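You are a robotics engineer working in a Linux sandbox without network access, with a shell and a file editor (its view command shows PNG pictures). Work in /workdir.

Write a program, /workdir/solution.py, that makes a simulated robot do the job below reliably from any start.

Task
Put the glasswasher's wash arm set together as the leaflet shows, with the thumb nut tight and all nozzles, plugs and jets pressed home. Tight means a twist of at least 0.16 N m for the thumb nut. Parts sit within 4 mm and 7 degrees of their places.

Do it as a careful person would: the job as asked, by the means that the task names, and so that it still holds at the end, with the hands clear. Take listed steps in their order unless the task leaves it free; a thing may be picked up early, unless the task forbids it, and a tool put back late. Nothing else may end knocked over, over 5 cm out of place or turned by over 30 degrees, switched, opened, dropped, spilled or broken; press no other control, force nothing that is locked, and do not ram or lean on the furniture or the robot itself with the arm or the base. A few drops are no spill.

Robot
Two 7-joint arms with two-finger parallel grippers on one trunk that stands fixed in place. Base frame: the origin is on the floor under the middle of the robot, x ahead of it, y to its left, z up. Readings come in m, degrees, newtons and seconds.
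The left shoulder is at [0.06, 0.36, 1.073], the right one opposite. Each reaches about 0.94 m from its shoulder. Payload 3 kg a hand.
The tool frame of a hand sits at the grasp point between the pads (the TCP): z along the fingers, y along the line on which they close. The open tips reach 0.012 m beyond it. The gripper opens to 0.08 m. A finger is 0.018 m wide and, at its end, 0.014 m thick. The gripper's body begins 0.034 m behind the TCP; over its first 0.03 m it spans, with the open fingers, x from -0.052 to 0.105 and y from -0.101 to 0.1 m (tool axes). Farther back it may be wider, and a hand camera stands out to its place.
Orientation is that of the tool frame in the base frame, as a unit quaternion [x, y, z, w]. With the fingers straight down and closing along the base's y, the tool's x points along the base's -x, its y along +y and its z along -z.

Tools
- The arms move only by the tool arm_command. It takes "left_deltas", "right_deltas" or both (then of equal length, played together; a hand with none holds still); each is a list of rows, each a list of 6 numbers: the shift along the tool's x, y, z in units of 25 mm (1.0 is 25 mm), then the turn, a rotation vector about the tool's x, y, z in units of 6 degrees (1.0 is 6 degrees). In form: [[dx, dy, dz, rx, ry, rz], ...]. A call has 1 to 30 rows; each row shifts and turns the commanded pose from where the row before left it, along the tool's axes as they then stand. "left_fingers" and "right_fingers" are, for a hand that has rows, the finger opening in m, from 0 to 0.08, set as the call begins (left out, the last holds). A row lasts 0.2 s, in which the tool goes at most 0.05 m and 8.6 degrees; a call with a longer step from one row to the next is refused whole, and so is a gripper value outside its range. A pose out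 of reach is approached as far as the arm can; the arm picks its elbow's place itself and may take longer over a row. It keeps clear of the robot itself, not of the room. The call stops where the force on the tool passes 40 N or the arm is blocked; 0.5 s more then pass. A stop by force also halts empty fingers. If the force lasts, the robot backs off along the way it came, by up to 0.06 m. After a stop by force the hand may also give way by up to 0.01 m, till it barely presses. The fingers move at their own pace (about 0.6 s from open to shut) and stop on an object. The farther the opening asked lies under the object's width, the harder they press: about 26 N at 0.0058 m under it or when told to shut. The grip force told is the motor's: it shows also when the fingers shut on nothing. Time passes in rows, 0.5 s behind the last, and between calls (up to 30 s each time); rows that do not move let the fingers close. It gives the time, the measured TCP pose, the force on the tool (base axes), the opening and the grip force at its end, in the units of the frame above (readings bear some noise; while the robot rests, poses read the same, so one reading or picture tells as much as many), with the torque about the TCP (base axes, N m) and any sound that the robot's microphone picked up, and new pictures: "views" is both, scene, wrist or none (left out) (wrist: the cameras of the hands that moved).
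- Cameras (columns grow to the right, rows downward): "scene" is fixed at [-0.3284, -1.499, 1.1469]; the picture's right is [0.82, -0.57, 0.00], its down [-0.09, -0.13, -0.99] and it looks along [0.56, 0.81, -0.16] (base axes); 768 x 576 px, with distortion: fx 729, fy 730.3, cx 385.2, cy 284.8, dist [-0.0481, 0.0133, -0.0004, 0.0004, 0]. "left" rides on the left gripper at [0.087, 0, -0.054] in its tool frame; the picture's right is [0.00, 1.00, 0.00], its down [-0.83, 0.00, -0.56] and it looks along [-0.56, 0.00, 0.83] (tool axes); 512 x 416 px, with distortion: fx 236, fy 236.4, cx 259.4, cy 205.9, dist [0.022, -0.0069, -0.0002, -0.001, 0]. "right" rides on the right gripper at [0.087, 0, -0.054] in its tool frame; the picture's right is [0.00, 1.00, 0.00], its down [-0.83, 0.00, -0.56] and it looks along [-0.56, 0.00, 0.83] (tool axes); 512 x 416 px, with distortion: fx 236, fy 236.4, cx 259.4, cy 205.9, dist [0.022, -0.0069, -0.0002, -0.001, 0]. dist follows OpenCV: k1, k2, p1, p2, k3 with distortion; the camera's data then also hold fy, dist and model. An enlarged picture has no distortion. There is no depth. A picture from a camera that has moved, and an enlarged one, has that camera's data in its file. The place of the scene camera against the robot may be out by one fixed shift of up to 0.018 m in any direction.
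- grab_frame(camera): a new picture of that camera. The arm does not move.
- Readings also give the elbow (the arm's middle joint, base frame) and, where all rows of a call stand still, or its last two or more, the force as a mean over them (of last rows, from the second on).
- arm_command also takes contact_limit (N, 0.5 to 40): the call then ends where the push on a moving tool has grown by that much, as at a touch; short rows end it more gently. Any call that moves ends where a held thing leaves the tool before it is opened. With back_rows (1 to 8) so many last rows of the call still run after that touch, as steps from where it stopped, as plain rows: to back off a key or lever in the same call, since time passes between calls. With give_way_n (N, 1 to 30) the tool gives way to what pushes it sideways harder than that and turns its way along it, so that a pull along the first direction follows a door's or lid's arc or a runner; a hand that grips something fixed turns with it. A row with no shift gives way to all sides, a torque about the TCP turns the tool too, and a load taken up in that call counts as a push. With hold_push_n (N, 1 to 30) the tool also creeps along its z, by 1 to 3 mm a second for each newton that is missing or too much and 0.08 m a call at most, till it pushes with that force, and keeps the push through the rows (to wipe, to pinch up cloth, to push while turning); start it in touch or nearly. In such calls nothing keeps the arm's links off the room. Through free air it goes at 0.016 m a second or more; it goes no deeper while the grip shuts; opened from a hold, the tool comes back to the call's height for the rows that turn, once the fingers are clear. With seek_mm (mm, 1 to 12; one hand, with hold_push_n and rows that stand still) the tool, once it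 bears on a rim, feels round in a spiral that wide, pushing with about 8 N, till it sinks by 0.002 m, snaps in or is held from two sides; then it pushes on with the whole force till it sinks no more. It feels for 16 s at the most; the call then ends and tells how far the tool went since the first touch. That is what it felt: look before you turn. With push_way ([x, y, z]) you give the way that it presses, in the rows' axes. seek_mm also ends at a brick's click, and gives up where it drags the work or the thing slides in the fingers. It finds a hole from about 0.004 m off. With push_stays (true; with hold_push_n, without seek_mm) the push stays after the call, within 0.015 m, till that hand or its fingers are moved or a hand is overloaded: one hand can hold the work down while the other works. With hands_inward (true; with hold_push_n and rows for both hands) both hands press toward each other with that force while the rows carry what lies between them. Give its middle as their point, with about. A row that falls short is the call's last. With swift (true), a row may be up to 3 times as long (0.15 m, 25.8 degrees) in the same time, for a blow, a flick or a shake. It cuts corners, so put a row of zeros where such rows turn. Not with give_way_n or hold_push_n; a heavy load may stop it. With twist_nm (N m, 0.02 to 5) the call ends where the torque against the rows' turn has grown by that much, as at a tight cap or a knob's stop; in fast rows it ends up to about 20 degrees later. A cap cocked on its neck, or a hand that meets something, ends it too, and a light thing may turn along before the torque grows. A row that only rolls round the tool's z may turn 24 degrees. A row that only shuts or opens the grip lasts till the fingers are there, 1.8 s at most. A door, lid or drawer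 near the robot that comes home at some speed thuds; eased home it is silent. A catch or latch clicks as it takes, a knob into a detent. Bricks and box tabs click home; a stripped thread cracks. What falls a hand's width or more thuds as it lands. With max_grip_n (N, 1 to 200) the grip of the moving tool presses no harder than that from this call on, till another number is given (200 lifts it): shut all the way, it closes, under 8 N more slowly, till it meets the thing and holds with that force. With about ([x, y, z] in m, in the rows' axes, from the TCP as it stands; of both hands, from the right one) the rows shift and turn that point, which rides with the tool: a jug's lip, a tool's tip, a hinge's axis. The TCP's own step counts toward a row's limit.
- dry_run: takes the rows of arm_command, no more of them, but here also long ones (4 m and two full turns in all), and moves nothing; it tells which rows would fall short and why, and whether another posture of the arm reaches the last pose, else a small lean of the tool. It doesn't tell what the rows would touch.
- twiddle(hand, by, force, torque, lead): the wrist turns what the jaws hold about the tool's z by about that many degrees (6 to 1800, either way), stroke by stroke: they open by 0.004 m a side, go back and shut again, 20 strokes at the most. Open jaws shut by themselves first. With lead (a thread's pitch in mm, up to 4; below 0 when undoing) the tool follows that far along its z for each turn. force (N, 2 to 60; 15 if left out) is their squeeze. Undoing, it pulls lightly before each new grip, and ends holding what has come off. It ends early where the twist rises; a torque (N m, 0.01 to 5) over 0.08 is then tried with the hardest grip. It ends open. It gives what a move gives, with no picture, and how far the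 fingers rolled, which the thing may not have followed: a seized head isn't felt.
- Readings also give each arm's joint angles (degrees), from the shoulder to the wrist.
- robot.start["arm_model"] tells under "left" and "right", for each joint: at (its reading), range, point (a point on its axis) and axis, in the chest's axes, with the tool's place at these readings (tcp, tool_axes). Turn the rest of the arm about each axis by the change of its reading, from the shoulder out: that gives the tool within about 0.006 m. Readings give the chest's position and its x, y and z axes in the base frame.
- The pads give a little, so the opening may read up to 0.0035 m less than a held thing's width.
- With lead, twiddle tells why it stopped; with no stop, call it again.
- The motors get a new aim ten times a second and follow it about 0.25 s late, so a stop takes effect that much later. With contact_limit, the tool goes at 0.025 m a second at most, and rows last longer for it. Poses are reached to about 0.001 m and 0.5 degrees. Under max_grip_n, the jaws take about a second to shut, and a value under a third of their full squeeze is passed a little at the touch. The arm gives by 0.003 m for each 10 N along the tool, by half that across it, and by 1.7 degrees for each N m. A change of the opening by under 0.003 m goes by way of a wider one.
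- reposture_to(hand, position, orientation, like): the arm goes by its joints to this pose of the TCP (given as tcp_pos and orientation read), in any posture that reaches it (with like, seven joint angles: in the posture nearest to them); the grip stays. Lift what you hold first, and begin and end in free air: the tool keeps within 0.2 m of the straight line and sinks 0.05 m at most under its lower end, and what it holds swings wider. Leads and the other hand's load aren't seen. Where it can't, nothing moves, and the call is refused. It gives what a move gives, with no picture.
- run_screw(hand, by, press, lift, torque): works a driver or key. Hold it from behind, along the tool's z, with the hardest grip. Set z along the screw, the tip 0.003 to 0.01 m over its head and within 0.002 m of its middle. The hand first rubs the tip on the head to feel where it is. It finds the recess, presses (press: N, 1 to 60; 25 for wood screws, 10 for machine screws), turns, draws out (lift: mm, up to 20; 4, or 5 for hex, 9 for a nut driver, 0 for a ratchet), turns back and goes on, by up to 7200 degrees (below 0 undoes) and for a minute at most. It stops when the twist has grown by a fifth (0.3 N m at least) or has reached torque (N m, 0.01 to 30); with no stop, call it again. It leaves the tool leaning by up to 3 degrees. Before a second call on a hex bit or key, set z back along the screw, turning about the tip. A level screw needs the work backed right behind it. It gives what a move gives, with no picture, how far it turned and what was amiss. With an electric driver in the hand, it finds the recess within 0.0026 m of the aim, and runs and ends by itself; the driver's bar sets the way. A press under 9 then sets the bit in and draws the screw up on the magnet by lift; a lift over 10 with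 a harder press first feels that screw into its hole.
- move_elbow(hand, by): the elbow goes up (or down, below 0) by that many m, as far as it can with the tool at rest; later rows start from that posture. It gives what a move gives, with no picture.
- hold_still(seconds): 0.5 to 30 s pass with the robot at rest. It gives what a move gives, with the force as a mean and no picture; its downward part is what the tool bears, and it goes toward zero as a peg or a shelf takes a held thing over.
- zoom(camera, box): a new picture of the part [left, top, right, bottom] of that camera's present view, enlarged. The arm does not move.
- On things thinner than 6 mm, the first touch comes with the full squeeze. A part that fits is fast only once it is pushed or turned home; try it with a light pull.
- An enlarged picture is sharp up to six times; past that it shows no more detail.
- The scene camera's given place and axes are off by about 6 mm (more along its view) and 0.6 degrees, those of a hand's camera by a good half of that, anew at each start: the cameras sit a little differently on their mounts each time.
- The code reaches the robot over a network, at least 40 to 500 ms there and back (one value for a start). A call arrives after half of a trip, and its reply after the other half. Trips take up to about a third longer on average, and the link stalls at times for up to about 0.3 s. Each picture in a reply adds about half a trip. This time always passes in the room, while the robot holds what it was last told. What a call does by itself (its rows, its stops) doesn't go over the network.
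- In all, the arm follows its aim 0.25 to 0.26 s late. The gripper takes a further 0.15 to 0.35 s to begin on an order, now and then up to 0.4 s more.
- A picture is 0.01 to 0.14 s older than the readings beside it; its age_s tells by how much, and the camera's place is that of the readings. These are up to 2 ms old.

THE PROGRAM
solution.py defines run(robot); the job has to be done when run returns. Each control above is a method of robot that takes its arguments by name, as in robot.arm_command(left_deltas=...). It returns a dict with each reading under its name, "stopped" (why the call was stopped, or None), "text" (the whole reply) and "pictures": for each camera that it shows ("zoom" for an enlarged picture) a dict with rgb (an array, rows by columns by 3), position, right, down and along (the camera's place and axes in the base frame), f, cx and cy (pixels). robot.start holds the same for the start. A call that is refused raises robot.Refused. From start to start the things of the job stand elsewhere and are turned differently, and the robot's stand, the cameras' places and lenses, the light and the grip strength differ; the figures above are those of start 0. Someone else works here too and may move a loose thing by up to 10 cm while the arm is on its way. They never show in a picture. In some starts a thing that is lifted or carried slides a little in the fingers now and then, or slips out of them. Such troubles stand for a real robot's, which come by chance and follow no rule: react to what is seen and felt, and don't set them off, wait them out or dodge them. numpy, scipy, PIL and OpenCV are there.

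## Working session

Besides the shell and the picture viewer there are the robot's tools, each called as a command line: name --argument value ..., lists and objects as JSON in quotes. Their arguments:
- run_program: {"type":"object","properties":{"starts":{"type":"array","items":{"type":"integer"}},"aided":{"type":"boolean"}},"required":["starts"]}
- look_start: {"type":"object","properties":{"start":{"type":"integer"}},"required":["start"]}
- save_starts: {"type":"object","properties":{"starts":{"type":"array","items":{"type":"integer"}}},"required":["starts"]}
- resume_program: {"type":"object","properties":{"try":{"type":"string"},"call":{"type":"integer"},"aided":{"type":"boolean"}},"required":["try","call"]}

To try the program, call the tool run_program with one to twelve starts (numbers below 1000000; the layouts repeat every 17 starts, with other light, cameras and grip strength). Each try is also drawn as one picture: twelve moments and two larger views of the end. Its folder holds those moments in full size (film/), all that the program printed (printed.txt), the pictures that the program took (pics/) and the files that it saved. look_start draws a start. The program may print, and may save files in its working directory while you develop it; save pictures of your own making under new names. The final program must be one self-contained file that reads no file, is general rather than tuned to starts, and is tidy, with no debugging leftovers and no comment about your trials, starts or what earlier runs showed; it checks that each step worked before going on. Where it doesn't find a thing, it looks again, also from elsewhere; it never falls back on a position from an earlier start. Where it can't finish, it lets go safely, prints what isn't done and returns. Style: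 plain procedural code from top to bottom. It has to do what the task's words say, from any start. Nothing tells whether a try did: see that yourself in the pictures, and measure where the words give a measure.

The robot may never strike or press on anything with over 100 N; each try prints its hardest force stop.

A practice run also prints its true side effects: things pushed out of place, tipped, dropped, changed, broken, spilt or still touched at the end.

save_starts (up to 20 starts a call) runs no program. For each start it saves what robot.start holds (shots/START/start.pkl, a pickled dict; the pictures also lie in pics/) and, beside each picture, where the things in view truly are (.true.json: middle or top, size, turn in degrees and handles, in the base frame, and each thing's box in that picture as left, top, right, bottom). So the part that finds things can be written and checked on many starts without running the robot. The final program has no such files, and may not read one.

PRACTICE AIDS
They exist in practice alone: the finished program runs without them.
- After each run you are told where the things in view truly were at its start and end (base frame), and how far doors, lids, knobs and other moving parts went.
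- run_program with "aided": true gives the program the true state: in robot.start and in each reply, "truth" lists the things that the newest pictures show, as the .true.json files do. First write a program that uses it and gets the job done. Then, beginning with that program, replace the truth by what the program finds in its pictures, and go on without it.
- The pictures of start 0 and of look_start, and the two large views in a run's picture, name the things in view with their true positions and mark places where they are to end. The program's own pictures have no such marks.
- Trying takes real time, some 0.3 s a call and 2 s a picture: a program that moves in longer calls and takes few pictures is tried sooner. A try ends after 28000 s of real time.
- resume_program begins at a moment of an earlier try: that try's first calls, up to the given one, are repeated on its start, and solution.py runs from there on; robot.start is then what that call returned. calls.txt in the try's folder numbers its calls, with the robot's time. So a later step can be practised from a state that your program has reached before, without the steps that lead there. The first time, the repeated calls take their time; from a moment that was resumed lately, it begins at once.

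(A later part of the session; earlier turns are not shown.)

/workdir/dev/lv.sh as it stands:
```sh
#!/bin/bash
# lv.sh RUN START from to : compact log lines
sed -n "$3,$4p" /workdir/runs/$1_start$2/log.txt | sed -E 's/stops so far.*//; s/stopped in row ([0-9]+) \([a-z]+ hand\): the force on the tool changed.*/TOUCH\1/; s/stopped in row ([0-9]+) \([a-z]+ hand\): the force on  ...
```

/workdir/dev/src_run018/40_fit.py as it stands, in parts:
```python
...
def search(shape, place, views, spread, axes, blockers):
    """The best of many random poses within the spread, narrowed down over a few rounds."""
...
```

```bash
cd /workdir; dev/lv.sh 018 62 832 852 q; echo; dev/lv.sh 016 21 630 642 q; echo; dev/lv.sh 016 33 696 709 q; sed -n 850p runs/018_start62/log.txt | cut -c1-900
```

```text
    fit look_with_load jet v[108] s=0.84 d[-0.6,-0.3,4.8] r[1.7,-2.7,0] 
    fit peg_over_hole rinse arm v[108] s=0.91 d[-0.1,-0.2,0.1] r[-0.2,0.3,0.3] 
   < peg_over_hole (P[459.7,64.6,798.4]z[-0.036,-0.022,0.999]y29.9,[-0.0004,0.0001,-0.004]) 0.8s
  < went_in False 1.5s
  #451 n=3 cl=8 | r p[412.8,36.6,834.8] F[-0.4,0.3,1.1] w11.6 g21.1 q[54,23,-6,124,8,42,13] 
  #452 n=5 | r p[413.3,38.0,849.6] F[-0.3,-0.3,-0.1] w11.6 g20.4 q[55,20,-7,128,6,36,14] 
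  fit look_with_load jet v[109] s=0.73 d[0.0,0.0,0] r[0.0,0,0.0] 
  fit look_with_load jet v[109] s=0.86 d[1.2,0.7,-0.1] r[1.6,-2.9,0.0] 
  fit follow_arm rinse arm v[109] s=0.88 d[1.5,-0.3,0.1] r[0.4,-0.2,1.0] 
  #454 n=2 | r p[413.1,37.5,845.0] F[0.1,-0.3,-0.1] w11.6 g21.5 q[54,21,-6,127,7,38,12] 
  #455 n=2 | r p[413.4,35.8,837.9] F[0.2,-0.2,1.0] w11.6 g20.6 q[54,22,-6,126,7,38,12] 
  #456 n=2 | r p[412.9,36.5,833.4] F[-0.7,-0.1,-0.7] w11.6 g20.8 q[54,22,-6,126,7,38,12] 
  > peg_over_hole right <rinse arm [458.0,65.1,798.1]> P[459.4,64.8,798.2]z[-0.003,-0.006,1.0]y30.9 [-0.058,0.0,0.014]
   fit look_with_load jet v[110] s=0.76 d[0.0,0,0] r[0,0.0,0.0] 
   fit peg_over_hole rinse arm v[110] s=0.88 d[0.1,0,0.1] r[-0.1,0.2,0.1] 
  < peg_over_hole (P[459.5,64.7,798.2]z[0.001,-0.004,1.0]y31.0,[0.0011,-0.0002,0.0027]) 0.5s
  > dip_in right P[410.9,35.4,803.2]z[0,0,1.0]y-14.0 [-0.8563,-0.5165,0.0] 1
   #458 n=4 | r p[412.7,35.7,834.4] F[0.2,-0.5,0.1] w11.6 g20.9 q[57,20,-8,133,3,25,16] 
   #459 n=21 cl=3 | r p[412.7,37.3,831.0] F[-0.3,0.3,-0.8] w11.5 g21.0 q[57,21,-8,133,4,24,16] FORCE9
   #460 n=9 hold_push_n=4  | r p[412.3,36.9,821.9] F[-0.4,-0.9,2.4] w11.5 g21.0 q[57,22,-8,133,4,23,16]  
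  > went_in right <rinse arm [458.0,65.1,798.1]> P[459.5,64.7,798.2]z[-0.046,-0.028,0.999]y31.0 [-0.058,0.0,0.014]

  #380 n=4 | l p[499.8,-91.3,838.9] F[0.1,-0.3,-0.1] w11.2 g26.8 q[67,43,-6,106,-83,72,-33] 
  fit look_with_load jet v[100] s=0.52 d[-0.1,0.0,0] r[0.0,-0.1,0] err?
  fit look_with_load jet v[100] s=0.66 d[1.7,0.8,-0.5] r[1.7,-4.3,-0.2] err?
  fit follow_arm rinse arm v[100] s=0.99 d[0.2,-0.2,0.0] r[0.0,0.0,-0.2] err[1.0,-1.3,0.3]
  #382 n=2 | l p[500.7,-95.3,833.7] F[-0.5,-0.1,-1.4] w11.2 g26.9 q[65,43,-4,105,-80,70,-35] 
  #383 n=2 | l p[500.9,-94.6,828.9] F[0.9,0.5,-0.2] w11.2 g27.4 q[65,43,-4,104,-80,70,-35] 
  > peg_over_hole left <rinse arm [607.8,-44.2,798.3]> [0.108,0,0.014] 1.5
   fit look_with_load jet v[101] s=0.69 d[0.0,0,0.0] r[0.0,0,0] err?
   fit follow_arm rinse arm v[101] s=0.91 d[0.3,0.0,0] r[0,0.1,0.2] err[1.1,-1.2,0.3]
  < peg_over_hole (P[608.1,-44.2,798.3]z[0.001,0.0,1.0]y-154.6,[-0.0004,0.0013,0.0032],[0.0318,0.0039,0.1144]) 0.3s
  #385 n=2 | l p[501.8,-95.1,827.9] F[-0.5,0.5,-0.9] w11.2 g26.5 q[65,44,-4,104,-80,70,-35] 
  #386 n=5 cl=3 | l p[502.0,-95.1,821.8] F[0.2,0.5,0.2] w11.4 g26.9 q[65,44,-4,104,-79,70,-35] FORCE5
  #387 n=5 hold_push_n=12 seek_mm=3  | l p[506.1,-92.5,764.3] F[-0.3,-0.4,-0.6] w11.4 g27.2 q[60,48,-3,103,-82,59,-33] stopped in row 5 (left hand): it sank and bears again,or is held from t

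  TRIAL T jet 58 lean 45 view 13 ok 1 snap 0 stop 1 foot [0.9,-0.3,-1.8] spun -0.8 low -3.9 tilt [0.0,2.2]
  #425 n=5 cl=8 | r p[584.2,-34.6,842.4] F[0.5,0.1,-0.3] w10.8 g37.0 q[-33,57,65,124,-128,47,94] 
  #426 n=3 | r p[583.2,-35.3,846.9] F[0.3,-0.5,-0.4] w10.8 g37.0 q[-35,58,66,127,-141,48,105] 
  fit look_with_load jet v[114] s=0.75 d[0,0.0,0.0] r[0,0,0.0] err?
  fit follow_arm rinse arm v[114] s=0.71 d[-0.6,-0.9,0.3] r[0.2,0.0,0.5] err[-0.6,0.7,0.5]
  #428 n=2 | r p[581.8,-36.0,840.4] F[-1.0,0.1,-0.1] w10.8 g37.2 q[-35,59,65,127,-143,49,106] 
  #429 n=2 | r p[582.0,-35.9,836.6] F[0.1,-0.1,-0.5] w10.8 g37.2 q[-34,59,65,127,-144,49,106] 
  > peg_over_hole right <rinse arm [643.0,0.6,798.2]> [-0.058,0.0,0.014] 1.5
   fit look_with_load jet v[115] s=0.54 d[0.0,0.0,0] r[0,0,0.0] err?
   fit follow_arm rinse arm v[115] s=0.79 d[0.5,-0.3,0.1] r[-0.1,0.2,-0.1] err[0.5,1.3,0.3]
  < peg_over_hole (P[643.5,0.3,798.3]z[0.003,0.002,1.0]y33.8,[-0.0015,0.0003,0.003],[-0.1058,0.0257,-0.0098]) 0.4s
  #431 n=2 | r p[583.7,-35.4,835.6] F[-0.7,0.5,-0.4] w10.8 g36.9 q[-34,60,64,126,-144,49,106] 
  #432 n=15 cl=3 | r p[596.1,-16.8,866.3] F[0.3,0.2,-0.6] w11.2 g36.8 q[-33,58,66,125,-150,49,102] FORCE11
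  #433 n=9 hold_push_n=3  | r p[596.7,-16.2,858.1] F[0.6,-0.1,-0.4] w11.2 g37.3 q[-32,59,65,125,-152,49,103]  
   #459 t=1079.2  n=21 contact_limit=3 | r p[412.7, 37.3, 831.0] F[-0.3, 0.3, -0.8] T[-0.03, 0.05, 0.01] w11.5 g21.0 q[57, 21, -8, 133, 4, 24, 16] stopped in row 9 (right hand): the force on the tool passed its limit at 40 N (the readings are from after the stop); the commanded pose is now the measured one stops so far: 1, the hardest at 40 N stopped in row 9 (right hand): the force on the tool passed its limit at 40 N (the readings are from after the stop); the commanded pose is now the measured one
```

```bash
cd /workdir; cat dev/ins.py; python3 dev/ins.py 018 | grep -E "jet" | cut -c1-260
```

```text
import re,glob,sys
for f in sorted(glob.glob(f'/workdir/runs/{sys.argv[1]}_*/log.txt')):
    print(f.split('/')[-2]); cur=None
    for n,l in enumerate(open(f),1):
        s=l.strip()
        if s.startswith('> insert') or s.startswith('> press_home'):
            if cur: print('  ',cur)
            m=re.search(r'<(.+?) \[(\S+), (\S+), \S+\]>(?: P\[(\S+), (\S+),)?',s)
            r=f"r{((float(m[2])-float(m[4]))**2+(float(m[3])-float(m[5]))**2)**.5:.0f}" if m[4] else m[1]
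            cur=f"{n} {s.split()[1]} {r}:"
        elif s.startswith(('> take','> survey','> add_part')):
            if cur: print('  ',cur)
            cur=None
        elif cur:
            if s.startswith('> dip_in'): cur+=' dip'
            if 'snap' in s and s.startswith('#'): cur+=' SNAP'
            if s.startswith('< peg_over_hole'): cur+=' '+str([round(float(x)*1000,1) for x in re.search(r'\[([^\[]*)\]\)',s)[1].split(',')]).replace(' ','')
            if s.startswith('< peg_height'): cur+=f' h={float(s.split()[2])*1000:.1f}'
            if s.startswith('> press_in'): cur+=' press'
            if 'TROUBLE' in s: cur+=' !!'+s[10:60]
    if cur: print('  ',cur)
   1088 insert r108: [-0.3,-0.3,3.8] dip [2.1,2.7,1.8] [0.8,-0.0,3.5] dip [-0.2,6.8,2.0] [-1.3,-0.9,3.0] dip [-3.6,0.3,2.0] [1.2,-0.7,2.9] dip [0.1,-0.1,0.3] press [-0.5,0.1,-3.4] [-1.6,-0.4,3.5] dip [-3.3,-8.8,-1.0] [2.3,0.2,4.1] dip [2.2,3.0,-1.4] !! insert 
   1409 insert r108: [-0.5,0.0,3.4] dip [-0.8,3.7,-0.4] [-0.6,0.1,3.4] dip [-0.9,2.0,-1.2] [-0.1,-1.3,4.1] dip [0.7,-2.3,0.3] [0.7,1.5,3.3] dip [0.1,2.4,-1.9] press [0.1,1.9,-3.5] [0.1,-1.9,4.3] dip [1.2,-3.6,0.1] [0.4,3.7,2.9] dip [0.1,4.1,-3.9] !! insert the
   833 press_home jet: press SNAP
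   982 press_home jet: !! press_home the jet is not where it was
   1177 press_home jet: press SNAP
   781 insert r58: [0.1,0.7,3.8] dip [3.7,0.0,-0.4] [0.2,-0.3,3.0] dip [0.0,-0.1,-2.7] press [-0.4,0.1,-4.0] [1.1,-0.2,2.7] dip [2.5,1.6,-2.2] [-0.5,1.1,4.1] dip [-1.9,-4.9,-16.5] [1.2,2.2,4.4] dip [5.0,-2.4,-1.8] [-1.7,-1.2,3.3] dip [-2.2,1.2,-1.0] !! insert 
   1130 press_home jet: press SNAP
```

```bash
cd /workdir; cat > dev/dips.py <<'E'
import re,glob,sys,numpy as np
rad=[int(x) for x in sys.argv[2].split(',')] if len(sys.argv)>2 else None
stats={}
for f in sorted(glob.glob(f'/workdir/runs/{sys.argv[1]}_*/log.txt')):
    L=[l.strip() for l in open(f)]; k=0; last=None
    for n,s in enumerate(L):
        if s.startswith('> insert'): k=0
        if s.startswith('> peg_over_hole'): hole=float(re.search(r'\[([^\[,]*),[^\[]*\]$',s)[1])*1000
        if s.startswith('< peg_over_hole'):
            m=re.search(r'z\[([^\]]*)\]y(\S+), \[([^\]]*)\]',s); last=(np.array(eval(m[1])),float(m[2]),np.array(eval(m[3]))*1000)
        if s.startswith('> dip_in'):
            k+=1; side=s.split()[-1]; before=last; after=None; res='?'; rows=''; F=''
            for t in L[n+1:n+40]:
                if t.startswith('#') and after is None:
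                    m=re.search(r'stopped in row (\d+)',t)
                    if 'contact_limit=3' in t: rows+=f" {m[1] if m else '-'}/{re.search(r' n=([0-9]+)',t)[1]}"
                    if 'hold_push_n=4' in t: F=re.search(r'F(\[[^\]]*\])',t)[1].replace(' ','')
                if t.startswith('< peg_over_hole') and after is None:
                    m=re.search(r'z\[([^\]]*)\]y(\S+), \[([^\]]*)\]',t); after=(np.array(eval(m[1])),float(m[2]),np.array(eval(m[3]))*1000)
                if t.startswith('< went_in'): res='OK ' if 'True' in t else 'miss'; break
                if t.startswith('> let_go'): res='OK '; break
            r=round(abs(hole)); sg=np.sign(hole)
            st=stats.setdefault(r,np.zeros(4,int)); st+=[k==1,k==1 and res=='OK ',1,res=='OK ']
            if rad and r in rad:
                a=f"spin {(after[1]-before[1]+180)%360-180:5.1f} after {np.round(after[2]*[sg,sg,1],1).tolist()}" if after else ''
                print(f.split('start')[-1][:-8],n,f"r{r} #{k} s{side:>2} {res} before {np.round(before[2][:2]*sg,1).tolist()} rows{rows} {a}".replace(', ',','))
for r,s in sorted(stats.items()): print('r',r,'first',s[1],'/',s[0],'all',s[3],'/',s[2])
E
python3 dev/dips.py 018 108
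```

```text
52 1098 r108 #1 s 1 miss before [-0.3,-0.3] rows 22/22 spin  -2.0 after [2.1,2.7,1.8]
52 1120 r108 #2 s-1 miss before [0.8,-0.0] rows 15/25 spin  -3.6 after [-0.2,6.8,2.0]
52 1141 r108 #3 s 1 miss before [-1.3,-0.9] rows 15/22 spin  -0.1 after [-3.6,0.3,2.0]
52 1163 r108 #4 s-1 miss before [1.2,-0.7] rows 17/24 spin  -0.5 after [0.1,-0.1,0.3]
52 1195 r108 #5 s-1 miss before [-1.6,-0.4] rows 22/25 spin   4.6 after [-3.3,-8.8,-1.0]
52 1216 r108 #6 s 1 miss before [2.3,0.2] rows -/22 3/8 spin  -1.5 after [2.2,3.0,-1.4]
52 1313 r108 #1 s 1 OK  before [-1.2,-0.2] rows -/21 4/8 spin  -0.1 after [0.6,-0.0,-2.5]
52 1420 r108 #1 s 1 miss before [0.5,-0.0] rows 11/26 spin   2.1 after [0.8,-3.7,-0.4]
52 1444 r108 #2 s-1 miss before [0.6,-0.1] rows 7/25 spin   0.7 after [0.9,-2.0,-1.2]
52 1466 r108 #3 s 1 miss before [0.1,1.3] rows 24/26 spin  -0.5 after [-0.7,2.3,0.3]
52 1489 r108 #4 s-1 miss before [-0.7,-1.5] rows 19/26 spin   0.1 after [-0.1,-2.4,-1.9]
52 1521 r108 #5 s-1 miss before [-0.1,1.9] rows 24/24 spin  -0.9 after [-1.2,3.6,0.1]
52 1543 r108 #6 s 1 miss before [-0.4,-3.7] rows -/24 5/8 spin   0.6 after [-0.1,-4.1,-3.9]
52 1665 r108 #1 s 1 OK  before [0.8,-0.6] rows -/20 5/8 spin  -0.3 after [0.7,0.8,-4.0]
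53 889 r108 #1 s 1 miss before [0.4,0.2] rows -/21 4/8 spin  -1.1 after [1.1,2.0,-1.1]
53 913 r108 #2 s-1 miss before [1.3,-0.4] rows -/27 3/8 spin  -1.0 after [-0.3,2.2,-0.9]
53 936 r108 #3 s 1 OK  before [-0.5,0.4] rows -/22 5/8 spin   0.3 after [-1.1,-0.4,-3.9]
53 985 r108 #1 s 1 OK  before [-0.6,-0.2] rows 21/21 spin   0.2 after [-0.9,0.0,-2.1]
54 958 r108 #1 s 1 OK  before [-0.0,-1.4] rows 18/21 spin   0.5 after [0.5,-2.5,-5.1]
56 962 r108 #1 s 1 miss before [-0.7,0.0] rows -/23 3/8 spin  -2.4 after [0.6,3.1,0.3]
56 984 r108 #2 s-1 miss before [-0.4,-0.4] rows 22/25 spin   3.2 after [-1.1,-7.0,0.5]
56 1005 r108 #3 s 1 OK  before [0.4,-0.5] rows 19/22 spin   0.3 after [1.1,-0.0,-2.4]
56 1100 r108 #1 s 1 miss before [-0.6,-1.4] rows -/21 4/8 spin  -0.1 after [-0.4,-1.1,0.9]
56 1132 r108 #2 s-1 miss before [-0.5,-1.1] rows 16/27 spin   1.9 after [1.5,-4.3,1.0]
56 1154 r108 #3 s 1 OK  before [-0.1,-1.6] rows 20/21 spin  -0.9 after [-0.3,0.7,-3.6]
59 909 r108 #1 s 1 miss before [-1.0,0.2] rows -/23 4/8 spin  -1.9 after [-1.0,2.6,-0.1]
59 933 r108 #2 s-1 miss before [0.1,0.3] rows 27/27 spin   1.5 after [-1.2,-2.2,-1.9]
59 967 r108 #3 s 1 OK  before [0.4,0.1] rows -/23 8/8 spin  -0.3 after [-0.3,0.3,-7.5]
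59 1046 r108 #1 s 1 OK  before [-0.2,-0.2] rows 25/26 spin   0.4 after [0.7,-1.9,-2.8]
62 1107 r108 #1 s 1 miss before [-0.4,-2.0] rows -/22 3/8 spin   0.0 after [-0.8,-2.5,0.5]
62 1129 r108 #2 s-1 miss before [-1.2,-1.4] rows -/26 4/8 spin   2.8 after [-0.9,-7.3,-1.9]
62 1153 r108 #3 s 1 OK  before [0.1,-1.6] rows -/21 5/8 spin  -1.3 after [-0.2,0.3,-6.0]
62 1202 r108 #1 s 1 miss before [0.6,1.0] rows -/22 3/8 spin   3.7 after [2.6,-5.6,0.2]
62 1226 r108 #2 s-1 OK  before [0.8,1.4] rows -/26 5/8 spin   0.9 after [1.1,0.1,-3.3]
64 1636 r108 #1 s 1 OK  before [-0.6,-0.2] rows 17/22 spin   0.4 after [-1.2,-0.0,-2.7]
64 1686 r108 #1 s 1 OK  before [-1.4,1.5] rows 17/27 spin   0.6 after [0.5,0.5,-1.9]
65 916 r108 #1 s 1 OK  before [-0.4,1.0] rows 16/23 spin  -0.2 after [-0.1,0.5,-2.9]
65 965 r108 #1 s 1 miss before [-1.0,0.1] rows 26/27 spin  -2.3 after [-2.0,4.5,0.5]
65 986 r108 #2 s-1 OK  before [-0.2,-0.9] rows 16/27 spin  -0.1 after [0.9,-0.2,-2.1]
67 1019 r108 #1 s 1 miss before [-0.5,-0.5] rows -/22 3/8 spin  -3.8 after [0.3,7.2,-1.0]
67 1042 r108 #2 s-1 OK  before [0.4,-0.4] rows -/26 5/8 spin   0.4 after [-0.7,0.1,-3.7]
67 1106 r108 #1 s 1 OK  before [1.5,-1.2] rows -/21 5/8 spin  -0.1 after [-0.5,-2.3,-3.3]
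r 40 first 13 / 20 all 20 / 29
r 58 first 13 / 19 all 18 / 33
r 69 first 19 / 20 all 20 / 21
r 98 first 17 / 20 all 20 / 23
r 108 first 9 / 19 all 17 / 42
r 130 first 11 / 20 all 19 / 37
```

```bash
cd /workdir; sed -n 1,70p dev/e13.py | cut -c1-200; grep -h TRIAL runs/016_*/log.txt | awk '{k=$2" "$3" "$4; n[k]++; if($10==1) s[k]++} END{for(k in n) print k, s[k]+0"/"n[k]}' | sort
```

```text
# ---- experiment: peg entry strategies
_CAP=820
import random as _rnd
_R=_rnd.Random(int(abs(hash(str(_tm.time())))%99999))
_BAG=[]
def _pick():
    if not _BAG:
        _BAG.extend(['P','W','O','V','T','S']); _R.shuffle(_BAG)
    return _BAG.pop()
_open_seats=open_seats
def open_seats(kind, any_hole):
    if kind in PEGS:
        holes=[(distance(seat, arm["place"]), arm, seat) for arm, seat in empty_holes(kind)]
        return [(0, arm, seat) for radius, arm, seat in holes if any_hole or radius > holes[-1][0]-0.01]
    return _open_seats(kind, any_hole)
def next_part(kind):
    if not loose(kind):
        if mounted("wash arm"): spin_arms(35)
        raise Trouble(f"no loose {kind} is to be seen")
    hub = things_of("hub")[0]["place"]
    sg=-1 if kind in PEGS else 1
    return min(loose(kind), key=lambda thing: distance(thing["place"], hub) + sg*(attitude(thing["place"]) != "upright"))
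def _enter(hand, peg, aim, way, radial, free):
    stem=stem_of(peg['kind']); tang=np.cross(UP,radial); stop=None
    at=lambda z,off=np.zeros(3),rot=np.eye(3): tool_for(peg, pose(aim[:3,3]+off, rot@aim[:3,:3]), stem+z)
    depth=free+3*MM
    if way=='W':
        zs=np.arange(0.5*MM,-depth,-0.4*MM)[:29]
        stop=move(hand,*[at(z,radial*1.5*MM*np.sin(2*np.pi*k/8)) for k,z in enumerate(zs)],at(zs[-1]),pace=4*MM,contact_limit=3)
    if way=='O':
        zs=np.arange(0.5*MM,-depth,-0.4*MM)[:29]
        stop=move(hand,*[at(z,level(45*k)*min(0.25*k,1.5)*MM) for k,z in enumerate(zs)],at(zs[-1]),pace=4*MM,contact_limit=3)
    if way=='V':
        zs=np.arange(0.5*MM,-depth,-0.5*MM)[:29]
        stop=move(hand,*[at(z,rot=turn(UP,6*np.sin(2*np.pi*k/8))) for k,z in enumerate(zs)],at(zs[-1]),pace=6*MM,contact_limit=3)
    if way=='S':
        stop=move(hand,at(-depth),pace=0.4*MM,contact_limit=3)
    if way=='T':
        best=None
        for sg in (1,-1):
            lean=lambda a:turn(tang,a*sg)
            c=min(clearances(at(-4*MM,rot=lean(9)),width_of(peg['kind']),obstacles())[:1]) if np.isfinite(strain(hand,at(0,rot=lean(9)))) else -1
            if best is None or c>best[0]: best=(c,sg)
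        c,sg=best
        if c<3*MM: return 'P',None
        lean=lambda a:turn(tang,a*sg); d=radial*sg
        move(hand,at(3*MM,-2*MM*d,lean(9)),swing=3,rest=1)
        stop=move(hand,at(-3*MM,-2*MM*d,lean(9)),at(-4*MM,0.5*MM*d,lean(9)),at(-6*MM,0*d,lean(0)),pace=0.6*MM,swing=1.5,contact_limit=3)
    return way,stop
def insert(hand, arm, seat):
    peg = load_of(hand)
    kind, stem = peg["kind"], stem_of(peg["kind"])
    on_arm = inverse(arm["place"]) @ seat
    hole = on_arm[:3, 3] + stem * UP
    travel(hand, tool_for(peg, seat, stem + 0.035))
    place = track_arm(hand, arm, apply(arm["place"], hole))
    snaps = rig["snaps"]
    lean=angle_between(peg["in hand"][:3, 2], -UP)
    count=12 if lean>20 else 7
    for trial in range(count+5):
        final=trial>=count
        way='K' if final else _pick()
        ease_down(hand, tool_for(peg, place @ on_arm, stem), (16, 8, 4) if trial==0 else (8,4))
        place=peg_over_hole(hand, arm, hole, 1.5)[0]
        aim = place @ on_arm
        radial=unit((aim[:3,3]-place[:3,3])*[1,1,0]); free=abs(hole[0])*0.058
        ease_down(hand, tool_for(peg, aim, stem), (2.5,))
        stop=None
        if way=='K':
K jet 108 4/7
K jet 58 2/5
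K nozzle 98 2/2
K plug 130 8/14
O jet 108 1/12
O jet 58 3/4
O nozzle 69 2/4
O nozzle 98 2/4
O plug 130 2/11
P jet 108 5/11
P jet 58 2/3
P nozzle 69 2/4
P nozzle 98 1/4
P plug 130 1/12
S jet 108 2/11
S jet 58 2/3
S nozzle 69 2/4
S nozzle 98 1/4
S plug 130 2/12
T jet 108 6/8
T jet 58 1/3
T nozzle 69 2/4
T nozzle 98 4/4
T plug 130 7/12
V jet 108 3/10
V jet 58 3/5
V nozzle 69 3/4
V nozzle 98 2/5
V plug 130 1/10
W jet 108 4/12
W jet 58 5/5
W nozzle 69 2/4
W nozzle 98 1/4
W plug 130 3/9
```

```bash
cd /workdir; python3 dev/dips.py 018 130,58 | grep -v "^r " | sort -k3,3 -s | cut -d' ' -f1,3- 
```

```text
52 r130 #1 s 1 OK  before [-0.4,-0.4] rows 19/22 spin   0.2 after [-2.6,0.0,-4.3]
52 r130 #1 s 1 OK  before [1.3,0.5] rows 7/22 spin  -0.4 after [0.1,-0.2,-5.5]
53 r130 #1 s 1 miss before [1.7,-0.5] rows -/21 6/9 spin   0.0 after [2.6,0.4,-2.0]
53 r130 #2 s-1 miss before [1.4,-0.0] rows -/27 5/9 spin   0.1 after [1.7,-0.6,-1.7]
53 r130 #3 s 1 OK  before [0.3,-0.5] rows 17/21 spin  -0.1 after [-2.0,-0.8,-4.0]
53 r130 #1 s 1 OK  before [-1.2,1.3] rows -/23 7/9 spin   0.2 after [-1.0,-0.2,-5.5]
54 r130 #1 s 1 OK  before [0.2,0.9] rows -/21 4/9 spin   0.7 after [-0.4,-1.5,-1.3]
54 r130 #1 s 1 OK  before [-1.1,0.7] rows -/23 5/9 spin  -0.1 after [-1.1,0.1,-5.0]
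55 r130 #1 s 1 OK  before [-0.6,1.1] rows -/23 6/9 spin   0.7 after [-0.6,-0.4,-2.1]
56 r130 #1 s 1 miss before [-0.7,-0.5] rows -/23 4/9 spin   0.5 after [-0.6,-2.8,-1.2]
56 r130 #2 s-1 miss before [-1.4,0.5] rows 16/26 spin   0.0 after [-1.9,-0.7,0.2]
56 r130 #3 s 1 OK  before [0.4,0.1] rows -/22 5/9 spin  -0.2 after [-0.3,-0.1,-2.9]
56 r130 #1 s 1 OK  before [1.7,0.3] rows 19/21 spin   0.8 after [-2.4,0.0,-4.5]
59 r130 #1 s 1 miss before [1.3,0.1] rows -/21 4/9 spin  -0.8 after [1.3,2.5,-1.3]
59 r130 #2 s-1 OK  before [0.2,0.6] rows -/27 6/9 spin  -0.2 after [0.3,0.0,-5.1]
59 r130 #1 s 1 miss before [-1.1,-0.2] rows -/22 5/9 spin   1.2 after [-0.6,-4.6,-0.3]
59 r130 #2 s-1 OK  before [-1.0,-0.5] rows -/23 6/9 spin  -0.4 after [1.2,0.1,-4.9]
62 r130 #1 s 1 miss before [-0.4,1.9] rows -/22 3/9 spin   2.0 after [0.2,-2.6,-0.7]
62 r130 #2 s-1 miss before [0.2,2.0] rows -/26 4/9 spin   0.1 after [0.5,2.0,-0.9]
62 r130 #3 s 1 OK  before [-1.4,0.6] rows 21/22 spin   0.9 after [-2.3,0.1,-5.3]
62 r130 #1 s 1 OK  before [0.2,-2.1] rows -/22 6/9 spin  -1.3 after [-0.3,0.1,-4.1]
64 r130 #1 s 1 miss before [-1.7,0.8] rows -/22 4/9 spin   2.3 after [-1.7,-4.0,-1.0]
64 r130 #2 s-1 miss before [-1.4,0.8] rows 16/26 spin   0.9 after [-2.9,-0.8,0.1]
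64 r130 #3 s 1 miss before [-3.2,0.3] rows -/23 5/9 spin   0.1 after [-2.5,1.6,-1.1]
64 r130 #4 s-1 miss before [-0.2,1.0] rows -/27 4/9 spin  -0.7 after [-0.2,2.4,-1.6]
64 r130 #5 s-1 miss before [-4.3,0.4] rows -/26 5/9 spin   0.0 after [-4.1,0.5,-1.8]
64 r130 #6 s 1 miss before [1.1,1.2] rows -/27 5/9 spin  -0.2 after [-0.0,2.2,-1.8]
64 r130 #1 s 1 OK  before [-0.5,-1.3] rows 23/23 spin  -0.5 after [0.0,0.1,-4.2]
64 r130 #1 s 1 OK  before [0.5,-0.4] rows 16/23 spin   0.2 after [0.2,0.1,-3.2]
65 r130 #1 s 1 miss before [-1.5,0.4] rows -/23 4/8 spin   0.6 after [0.5,0.4,-1.3]
65 r130 #2 s-1 miss before [-2.1,0.7] rows -/23 4/8 spin  -0.2 after [-1.6,0.2,-0.8]
65 r130 #3 s 1 OK  before [-1.6,0.5] rows -/22 4/8 spin  -0.2 after [1.4,-0.5,-4.1]
65 r130 #1 s 1 miss before [0.3,0.6] rows -/23 4/9 spin  -0.8 after [0.3,2.1,-0.9]
65 r130 #2 s-1 OK  before [0.4,0.3] rows 21/23 spin   0.3 after [2.7,0.8,-6.1]
67 r130 #1 s 1 OK  before [0.4,-0.4] rows 17/22 spin   0.1 after [-0.8,0.2,-4.0]
67 r130 #1 s 1 miss before [0.6,1.4] rows -/22 4/9 spin   1.0 after [-0.7,-2.4,-1.7]
67 r130 #2 s-1 OK  before [-0.0,-0.3] rows 18/27 spin  -0.4 after [-1.1,-0.1,-4.2]
52 r58 #1 s 1 OK  before [-0.4,-0.6] rows 17/22 spin  -0.8 after [-0.0,-0.1,-3.7]
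52 r58 #1 s 1 miss before [-0.5,1.0] rows 11/21 spin  -0.1 after [-3.5,1.2,0.4]
52 r58 #2 s-1 OK  before [-0.1,-0.1] rows 13/26 spin   1.2 after [-0.9,-0.4,-1.6]
53 r58 #1 s 1 OK  before [-0.6,-1.0] rows 17/23 spin   0.0 after [-1.3,-0.3,-1.3]
53 r58 #1 s 1 miss before [-0.2,-0.6] rows 10/22 spin  -0.5 after [-3.8,-0.4,-0.1]
53 r58 #2 s-1 OK  before [-0.9,-0.6] rows 14/26 spin  -0.2 after [0.8,-0.0,-2.2]
54 r58 #1 s 1 miss before [-0.2,-0.5] rows 14/23 spin   0.7 after [-3.2,-1.0,0.1]
54 r58 #2 s-1 OK  before [-0.7,-1.0] rows 14/26 spin  -1.4 after [0.6,0.2,-2.1]
54 r58 #1 s 1 OK  before [0.8,0.1] rows 8/21 spin   0.7 after [-1.0,-0.1,-2.2]
56 r58 #1 s 1 OK  before [-0.1,-1.0] rows 18/23 spin  -0.5 after [-0.7,-0.0,-3.0]
56 r58 #1 s 1 OK  before [0.2,0.3] rows 14/21 spin   0.0 after [-1.9,0.2,-3.0]
59 r58 #1 s 1 OK  before [0.7,-0.5] rows 17/21 spin   0.2 after [-0.8,-0.1,-2.7]
59 r58 #1 s 1 OK  before [0.9,-1.7] rows 16/21 spin  -0.8 after [-0.9,0.0,-2.9]
62 r58 #1 s 1 miss before [-0.1,-0.7] rows 15/21 spin  -0.7 after [-3.7,-0.0,-0.4]
62 r58 #2 s-1 miss before [-0.2,0.3] rows 15/25 spin  -0.2 after [-0.0,0.1,-2.7]
62 r58 #3 s 1 miss before [-1.1,0.2] rows 9/21 spin   2.0 after [-2.5,-1.6,-2.2]
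62 r58 #4 s-1 miss before [0.5,-1.1] rows -/20 -/8 spin  -3.2 after [1.9,4.9,-16.5]
62 r58 #5 s-1 miss before [-1.2,-2.2] rows 11/21 spin  -1.3 after [-5.0,2.4,-1.8]
62 r58 #6 s 1 miss before [1.7,1.2] rows 20/20 spin   1.6 after [2.2,-1.2,-1.0]
62 r58 #1 s 1 OK  before [-0.5,0.2] rows 11/22 spin   0.6 after [-0.1,-0.1,-2.4]
62 r58 #1 s 1 OK  before [-0.7,-0.5] rows -/22 5/8 spin  -0.4 after [-1.4,0.1,-2.7]
64 r58 #1 s 1 miss before [-0.2,0.1] rows 13/22 spin   0.3 after [-3.7,0.2,-0.2]
64 r58 #2 s-1 miss before [-0.4,-0.5] rows 16/25 spin   0.3 after [-1.4,0.2,-2.1]
64 r58 #3 s 1 miss before [-1.6,0.7] rows 13/22 spin  -0.1 after [-5.0,0.6,0.8]
64 r58 #4 s-1 miss before [0.1,-0.2] rows 10/24 spin   0.7 after [1.7,0.3,-0.7]
64 r58 #5 s-1 miss before [-3.2,0.3] rows 11/25 spin   0.2 after [0.0,0.2,-1.1]
64 r58 #6 s 1 OK  before [2.0,-0.3] rows 15/21 spin   0.2 after [0.1,0.1,-1.3]
64 r58 #1 s 1 miss before [-0.5,2.5] rows 9/22 spin  -0.5 after [-2.8,2.1,0.5]
64 r58 #2 s-1 OK  before [-0.4,2.9] rows 13/26 spin   1.1 after [0.7,0.1,-1.6]
65 r58 #1 s 1 OK  before [1.0,-0.0] rows 17/22 spin   1.1 after [-0.6,-0.5,-2.2]
65 r58 #1 s 1 OK  before [-0.0,1.1] rows 15/21 spin  -0.4 after [-0.1,-0.0,-3.1]
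67 r58 #1 s 1 OK  before [0.7,-1.0] rows 15/22 spin   0.6 after [0.1,0.1,-2.7]
67 r58 #1 s 1 OK  before [0.1,-0.5] rows 17/22 spin  -0.2 after [-0.3,-0.2,-2.2]
```

```bash
cd /workdir; grep -H "fit follow_arm" runs/01[78]_*/log.txt | grep -oE "runs/[0-9]+_start[0-9]+|fit follow_arm [a-z]+|s=[0-9.]+" | paste - - - | awk '{split($5,a,"="); b=int(a[2]*20)/20; h[b]++; if(a[2]<0.62) print $1,$4,$5} END{for(k in h) print "hist",k,h[k]}' | sort | uniq -c | tr '\n' ';'; echo; cat dev/rec.py | head -40
```

```text
      1 hist 0.35 3;      1 hist 0.4 2;      1 hist 0.45 5;      1 hist 0.5 6;      1 hist 0.55 3;      1 hist 0.6 7;      1 hist 0.65 7;      1 hist 0.7 22;      1 hist 0.75 48;      1 hist 0.8 69;      1 hist 0.85 108;      1 hist 0.9 120;      1 hist 0.95 116;      1 hist 1 20;      1 runs/017_start41 rinse s=0.38;      1 runs/017_start42 rinse s=0.54;      1 runs/017_start42 wash s=0.36;      1 runs/017_start42 wash s=0.37;      1 runs/017_start42 wash s=0.42;      1 runs/017_start42 wash s=0.44;      1 runs/017_start42 wash s=0.46;      2 runs/017_start42 wash s=0.49;      1 runs/017_start42 wash s=0.50;      1 runs/017_start42 wash s=0.51;      1 runs/017_start42 wash s=0.54;      1 runs/017_start42 wash s=0.55;      1 runs/017_start42 wash s=0.61;      1 runs/018_start55 wash s=0.53;      1 runs/018_start62 rinse s=0.47;      1 runs/018_start62 rinse s=0.49;      1 runs/018_start62 wash s=0.52;      1 runs/018_start62 wash s=0.58;      1 runs/018_start64 rinse s=0.56;      1 runs/018_start64 rinse s=0.61;
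from off import *
class Rec:
    def __init__(s,run,start):
        s.views={}; s.fits=[]; s.states=[]; s.truth={}
        with open(f'/workdir/runs/{run}_start{start}/rec.pkl','rb') as f:
            while True:
                try: r=pickle.load(f)
                except Exception: break
                if r['what']=='view': s.views[r['view']['id']]=r
                elif r['what']=='fit': s.fits.append(r)
                else: s.states.append(r)
    def view(s,i):
        r=s.views[i]; v=dict(r['view'],rgb=cv2.imdecode(r['jpg'],1))
        v['in front']=[(fingers_shape(v['opening']),v['tool'])]+[(SHAPES[k],p) for k,p in v.get('load',[])]; return v
    def state(s,n,tag=None):
        st=[x for x in s.states if x['n']<=n and tag in(None,x['tag'])][-1]
        st=pickle.loads(pickle.dumps(st)); bench.clear(); bench.update(st['bench']); rig.update(st['rig']); rig['reading']=st['reading']; rig.setdefault('failed',{h:[] for h in HANDS}); furnish(bench['trays']); return st
    def fits_of(s,i): return [f for f in s.fits if f['ids'] and f['ids'][-1]==i or (len(f['ids'])>1 and i in f['ids'])]
    def pic(s,i,scale=1,last=True,plain=False):
        v=s.view(i); F=[f for f in s.fits_of(i) if f['kind']!='other']
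        if last: F=list({f['kind']:f for f in F}.values())
        return draw(v,[] if plain else [(SHAPES[f['kind']],f['place']) for f in F],scale=scale*512/v['rgb'].shape[1],text=f"v{i} #{s.views[i]['n']} "+' '.join(f"{f['kind']} {f['support']:.2f}" for f in F))
if __name__=='__main__':
    # rec.py RUN START ids cols scale [plain]
    R=Rec(sys.argv[1],sys.argv[2]); ids=[]
    for p in sys.argv[3].split(','):
        a,*b=map(int,p.split('-')); ids+=range(a,(b or [a])[0]+1)
    show([R.pic(i,float(sys.argv[5]) if len(sys.argv)>5 else 1,plain=len(sys.argv)>6) for i in ids],int(sys.argv[4]) if len(sys.argv)>4 else 3)
```

```bash
cd /workdir; grep -n "fit follow_arm\|TROUBLE" runs/017_start42/log.txt | cut -c1-150 | awk 'NR<=60' | grep -E "s=0\.[3-6]|TROUBLE"; grep -n "fit follow_arm\|TROUBLE" runs/017_start41/log.txt | cut -c1-150 | grep -E "s=0\.[3-6]|TROUBLE"
```

```text
91:   !! TROUBLE work_past the strainer caught on the spindle
182:   !! TROUBLE examine the ring is not where it was
292:   !! TROUBLE work_past the wash arm caught on the spindle
401:  fit follow_arm wash arm v[66] s=0.44 d[-1.0, 1.4, -0.1] r[0.3, -0.0, 0.7] err[3.2, 0.4, 0.0]
530:  fit follow_arm wash arm v[84] s=0.61 d[-0.4, 2.0, 0.0] r[0.1, 0.0, -0.7] err[1.2, 0.8, 0.1]
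555:   fit follow_arm wash arm v[87] s=0.49 d[-1.0, 1.9, 0.0] r[-0.1, -0.2, -1.3] err[0.6, 0.7, 0.1]
605:   fit follow_arm wash arm v[93] s=0.42 d[-1.0, 2.5, -0.0] r[-0.2, -0.1, 2.9] err[0.6, 1.3, 0.1]
630:  fit follow_arm wash arm v[96] s=0.64 d[-1.8, 2.8, 0.1] r[0.8, 0.1, -3.0] err[-0.2, 1.3, 0.2]
657:   fit follow_arm wash arm v[99] s=0.51 d[-0.3, 2.7, 0.1] r[-0.1, 0.1, -1.6] err[2.3, 1.4, 0.2]
733:  fit follow_arm wash arm v[108] s=0.63 d[-0.8, 0.6, -0.0] r[-0.7, -0.4, -1.3] err[0.7, 0.5, 0.1]
756:  fit follow_arm wash arm v[111] s=0.55 d[-0.7, 1.3, 0.0] r[-0.7, -0.2, -1.3] err[1.9, 0.2, 0.1]
783:   fit follow_arm wash arm v[114] s=0.49 d[-0.8, 1.8, 0.0] r[-0.4, -0.2, -1.7] err[0.8, 0.7, 0.1]
808:  fit follow_arm wash arm v[117] s=0.36 d[-0.2, 2.5, 0.0] r[-0.1, 0.1, 11.8] err[1.4, 1.3, 0.1]
809:  !! TROUBLE insert the wash arm is not where it was
874:  fit follow_arm wash arm v[126] s=0.54 d[-0.7, 2.2, -0.0] r[-0.1, -0.1, 1.6] err[0.8, 1.3, 0.1]
905:  fit follow_arm wash arm v[130] s=0.50 d[-0.9, 1.6, -0.1] r[-0.7, -0.3, 0.3] err[0.5, 1.8, 0.0]
932:   fit follow_arm wash arm v[133] s=0.37 d[0.1, -0.4, -0.0] r[-0.0, 0.0, 3.0] err[1.6, -0.3, 0.1]
933:   !! TROUBLE peg_height the wash arm is not where it was
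1009:  fit follow_arm wash arm v[144] s=0.63 d[-0.6, 0.8, -0.0] r[-0.3, -0.2, -1.4] err[1.0, 0.8, 0.1]
1109:   fit follow_arm wash arm v[156] s=0.46 d[0.0, 0.1, 0.0] r[-0.0, -0.0, -4.0] err[0.6, 0.1, -11.9]
1111:   !! TROUBLE peg_height the plug is not where it was
1116: !! TROUBLE survey the right hand was stopped on its way (stopped in row 4 (right hand): the held thing left the tool; the commanded pose is now 
1266:  fit follow_arm rinse arm v[176] s=0.68 d[-0.5, 0.2, 0.0] r[-0.0, -0.3, 0.7] err[1.4, 0.0, 0.2]
1466:   fit follow_arm rinse arm v[198] s=0.54 d[-1.1, 1.2, 0.1] r[-0.2, -0.2, 0.0] err[0.8, 0.0, 0.3]
385:  !! TROUBLE take the fingers did not get hold of the nozzle
819:  !! TROUBLE insert the nozzle did not go into its hole
1146:   fit follow_arm wash arm v[155] s=0.69 d[-1.2, 1.9, 0.0] r[0.3, 0.1, 0.7] err[1.3, -2.6, 0.1]
1189:  fit follow_arm rinse arm v[160] s=0.62 d[-0.2, 0.3, -0.0] r[-0.0, -0.1, -3.5] err[2.3, -4.1, 0.2]
1214:   fit follow_arm rinse arm v[163] s=0.38 d[1.6, 1.4, -0.0] r[-0.2, 0.2, -3.5] err[3.1, -3.0, 0.2]
1215:   !! TROUBLE peg_height the rinse arm is not where it was
1317:   fit follow_arm rinse arm v[177] s=0.67 d[-0.6, 0.2, 0.0] r[0.0, -0.1, 2.7] err[0.2, -0.2, 0.2]
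```

```bash
cd /workdir/dev; python3 rec.py 017 42 66,87,93,117,130,133 3 1
```

```text
(no output)
```

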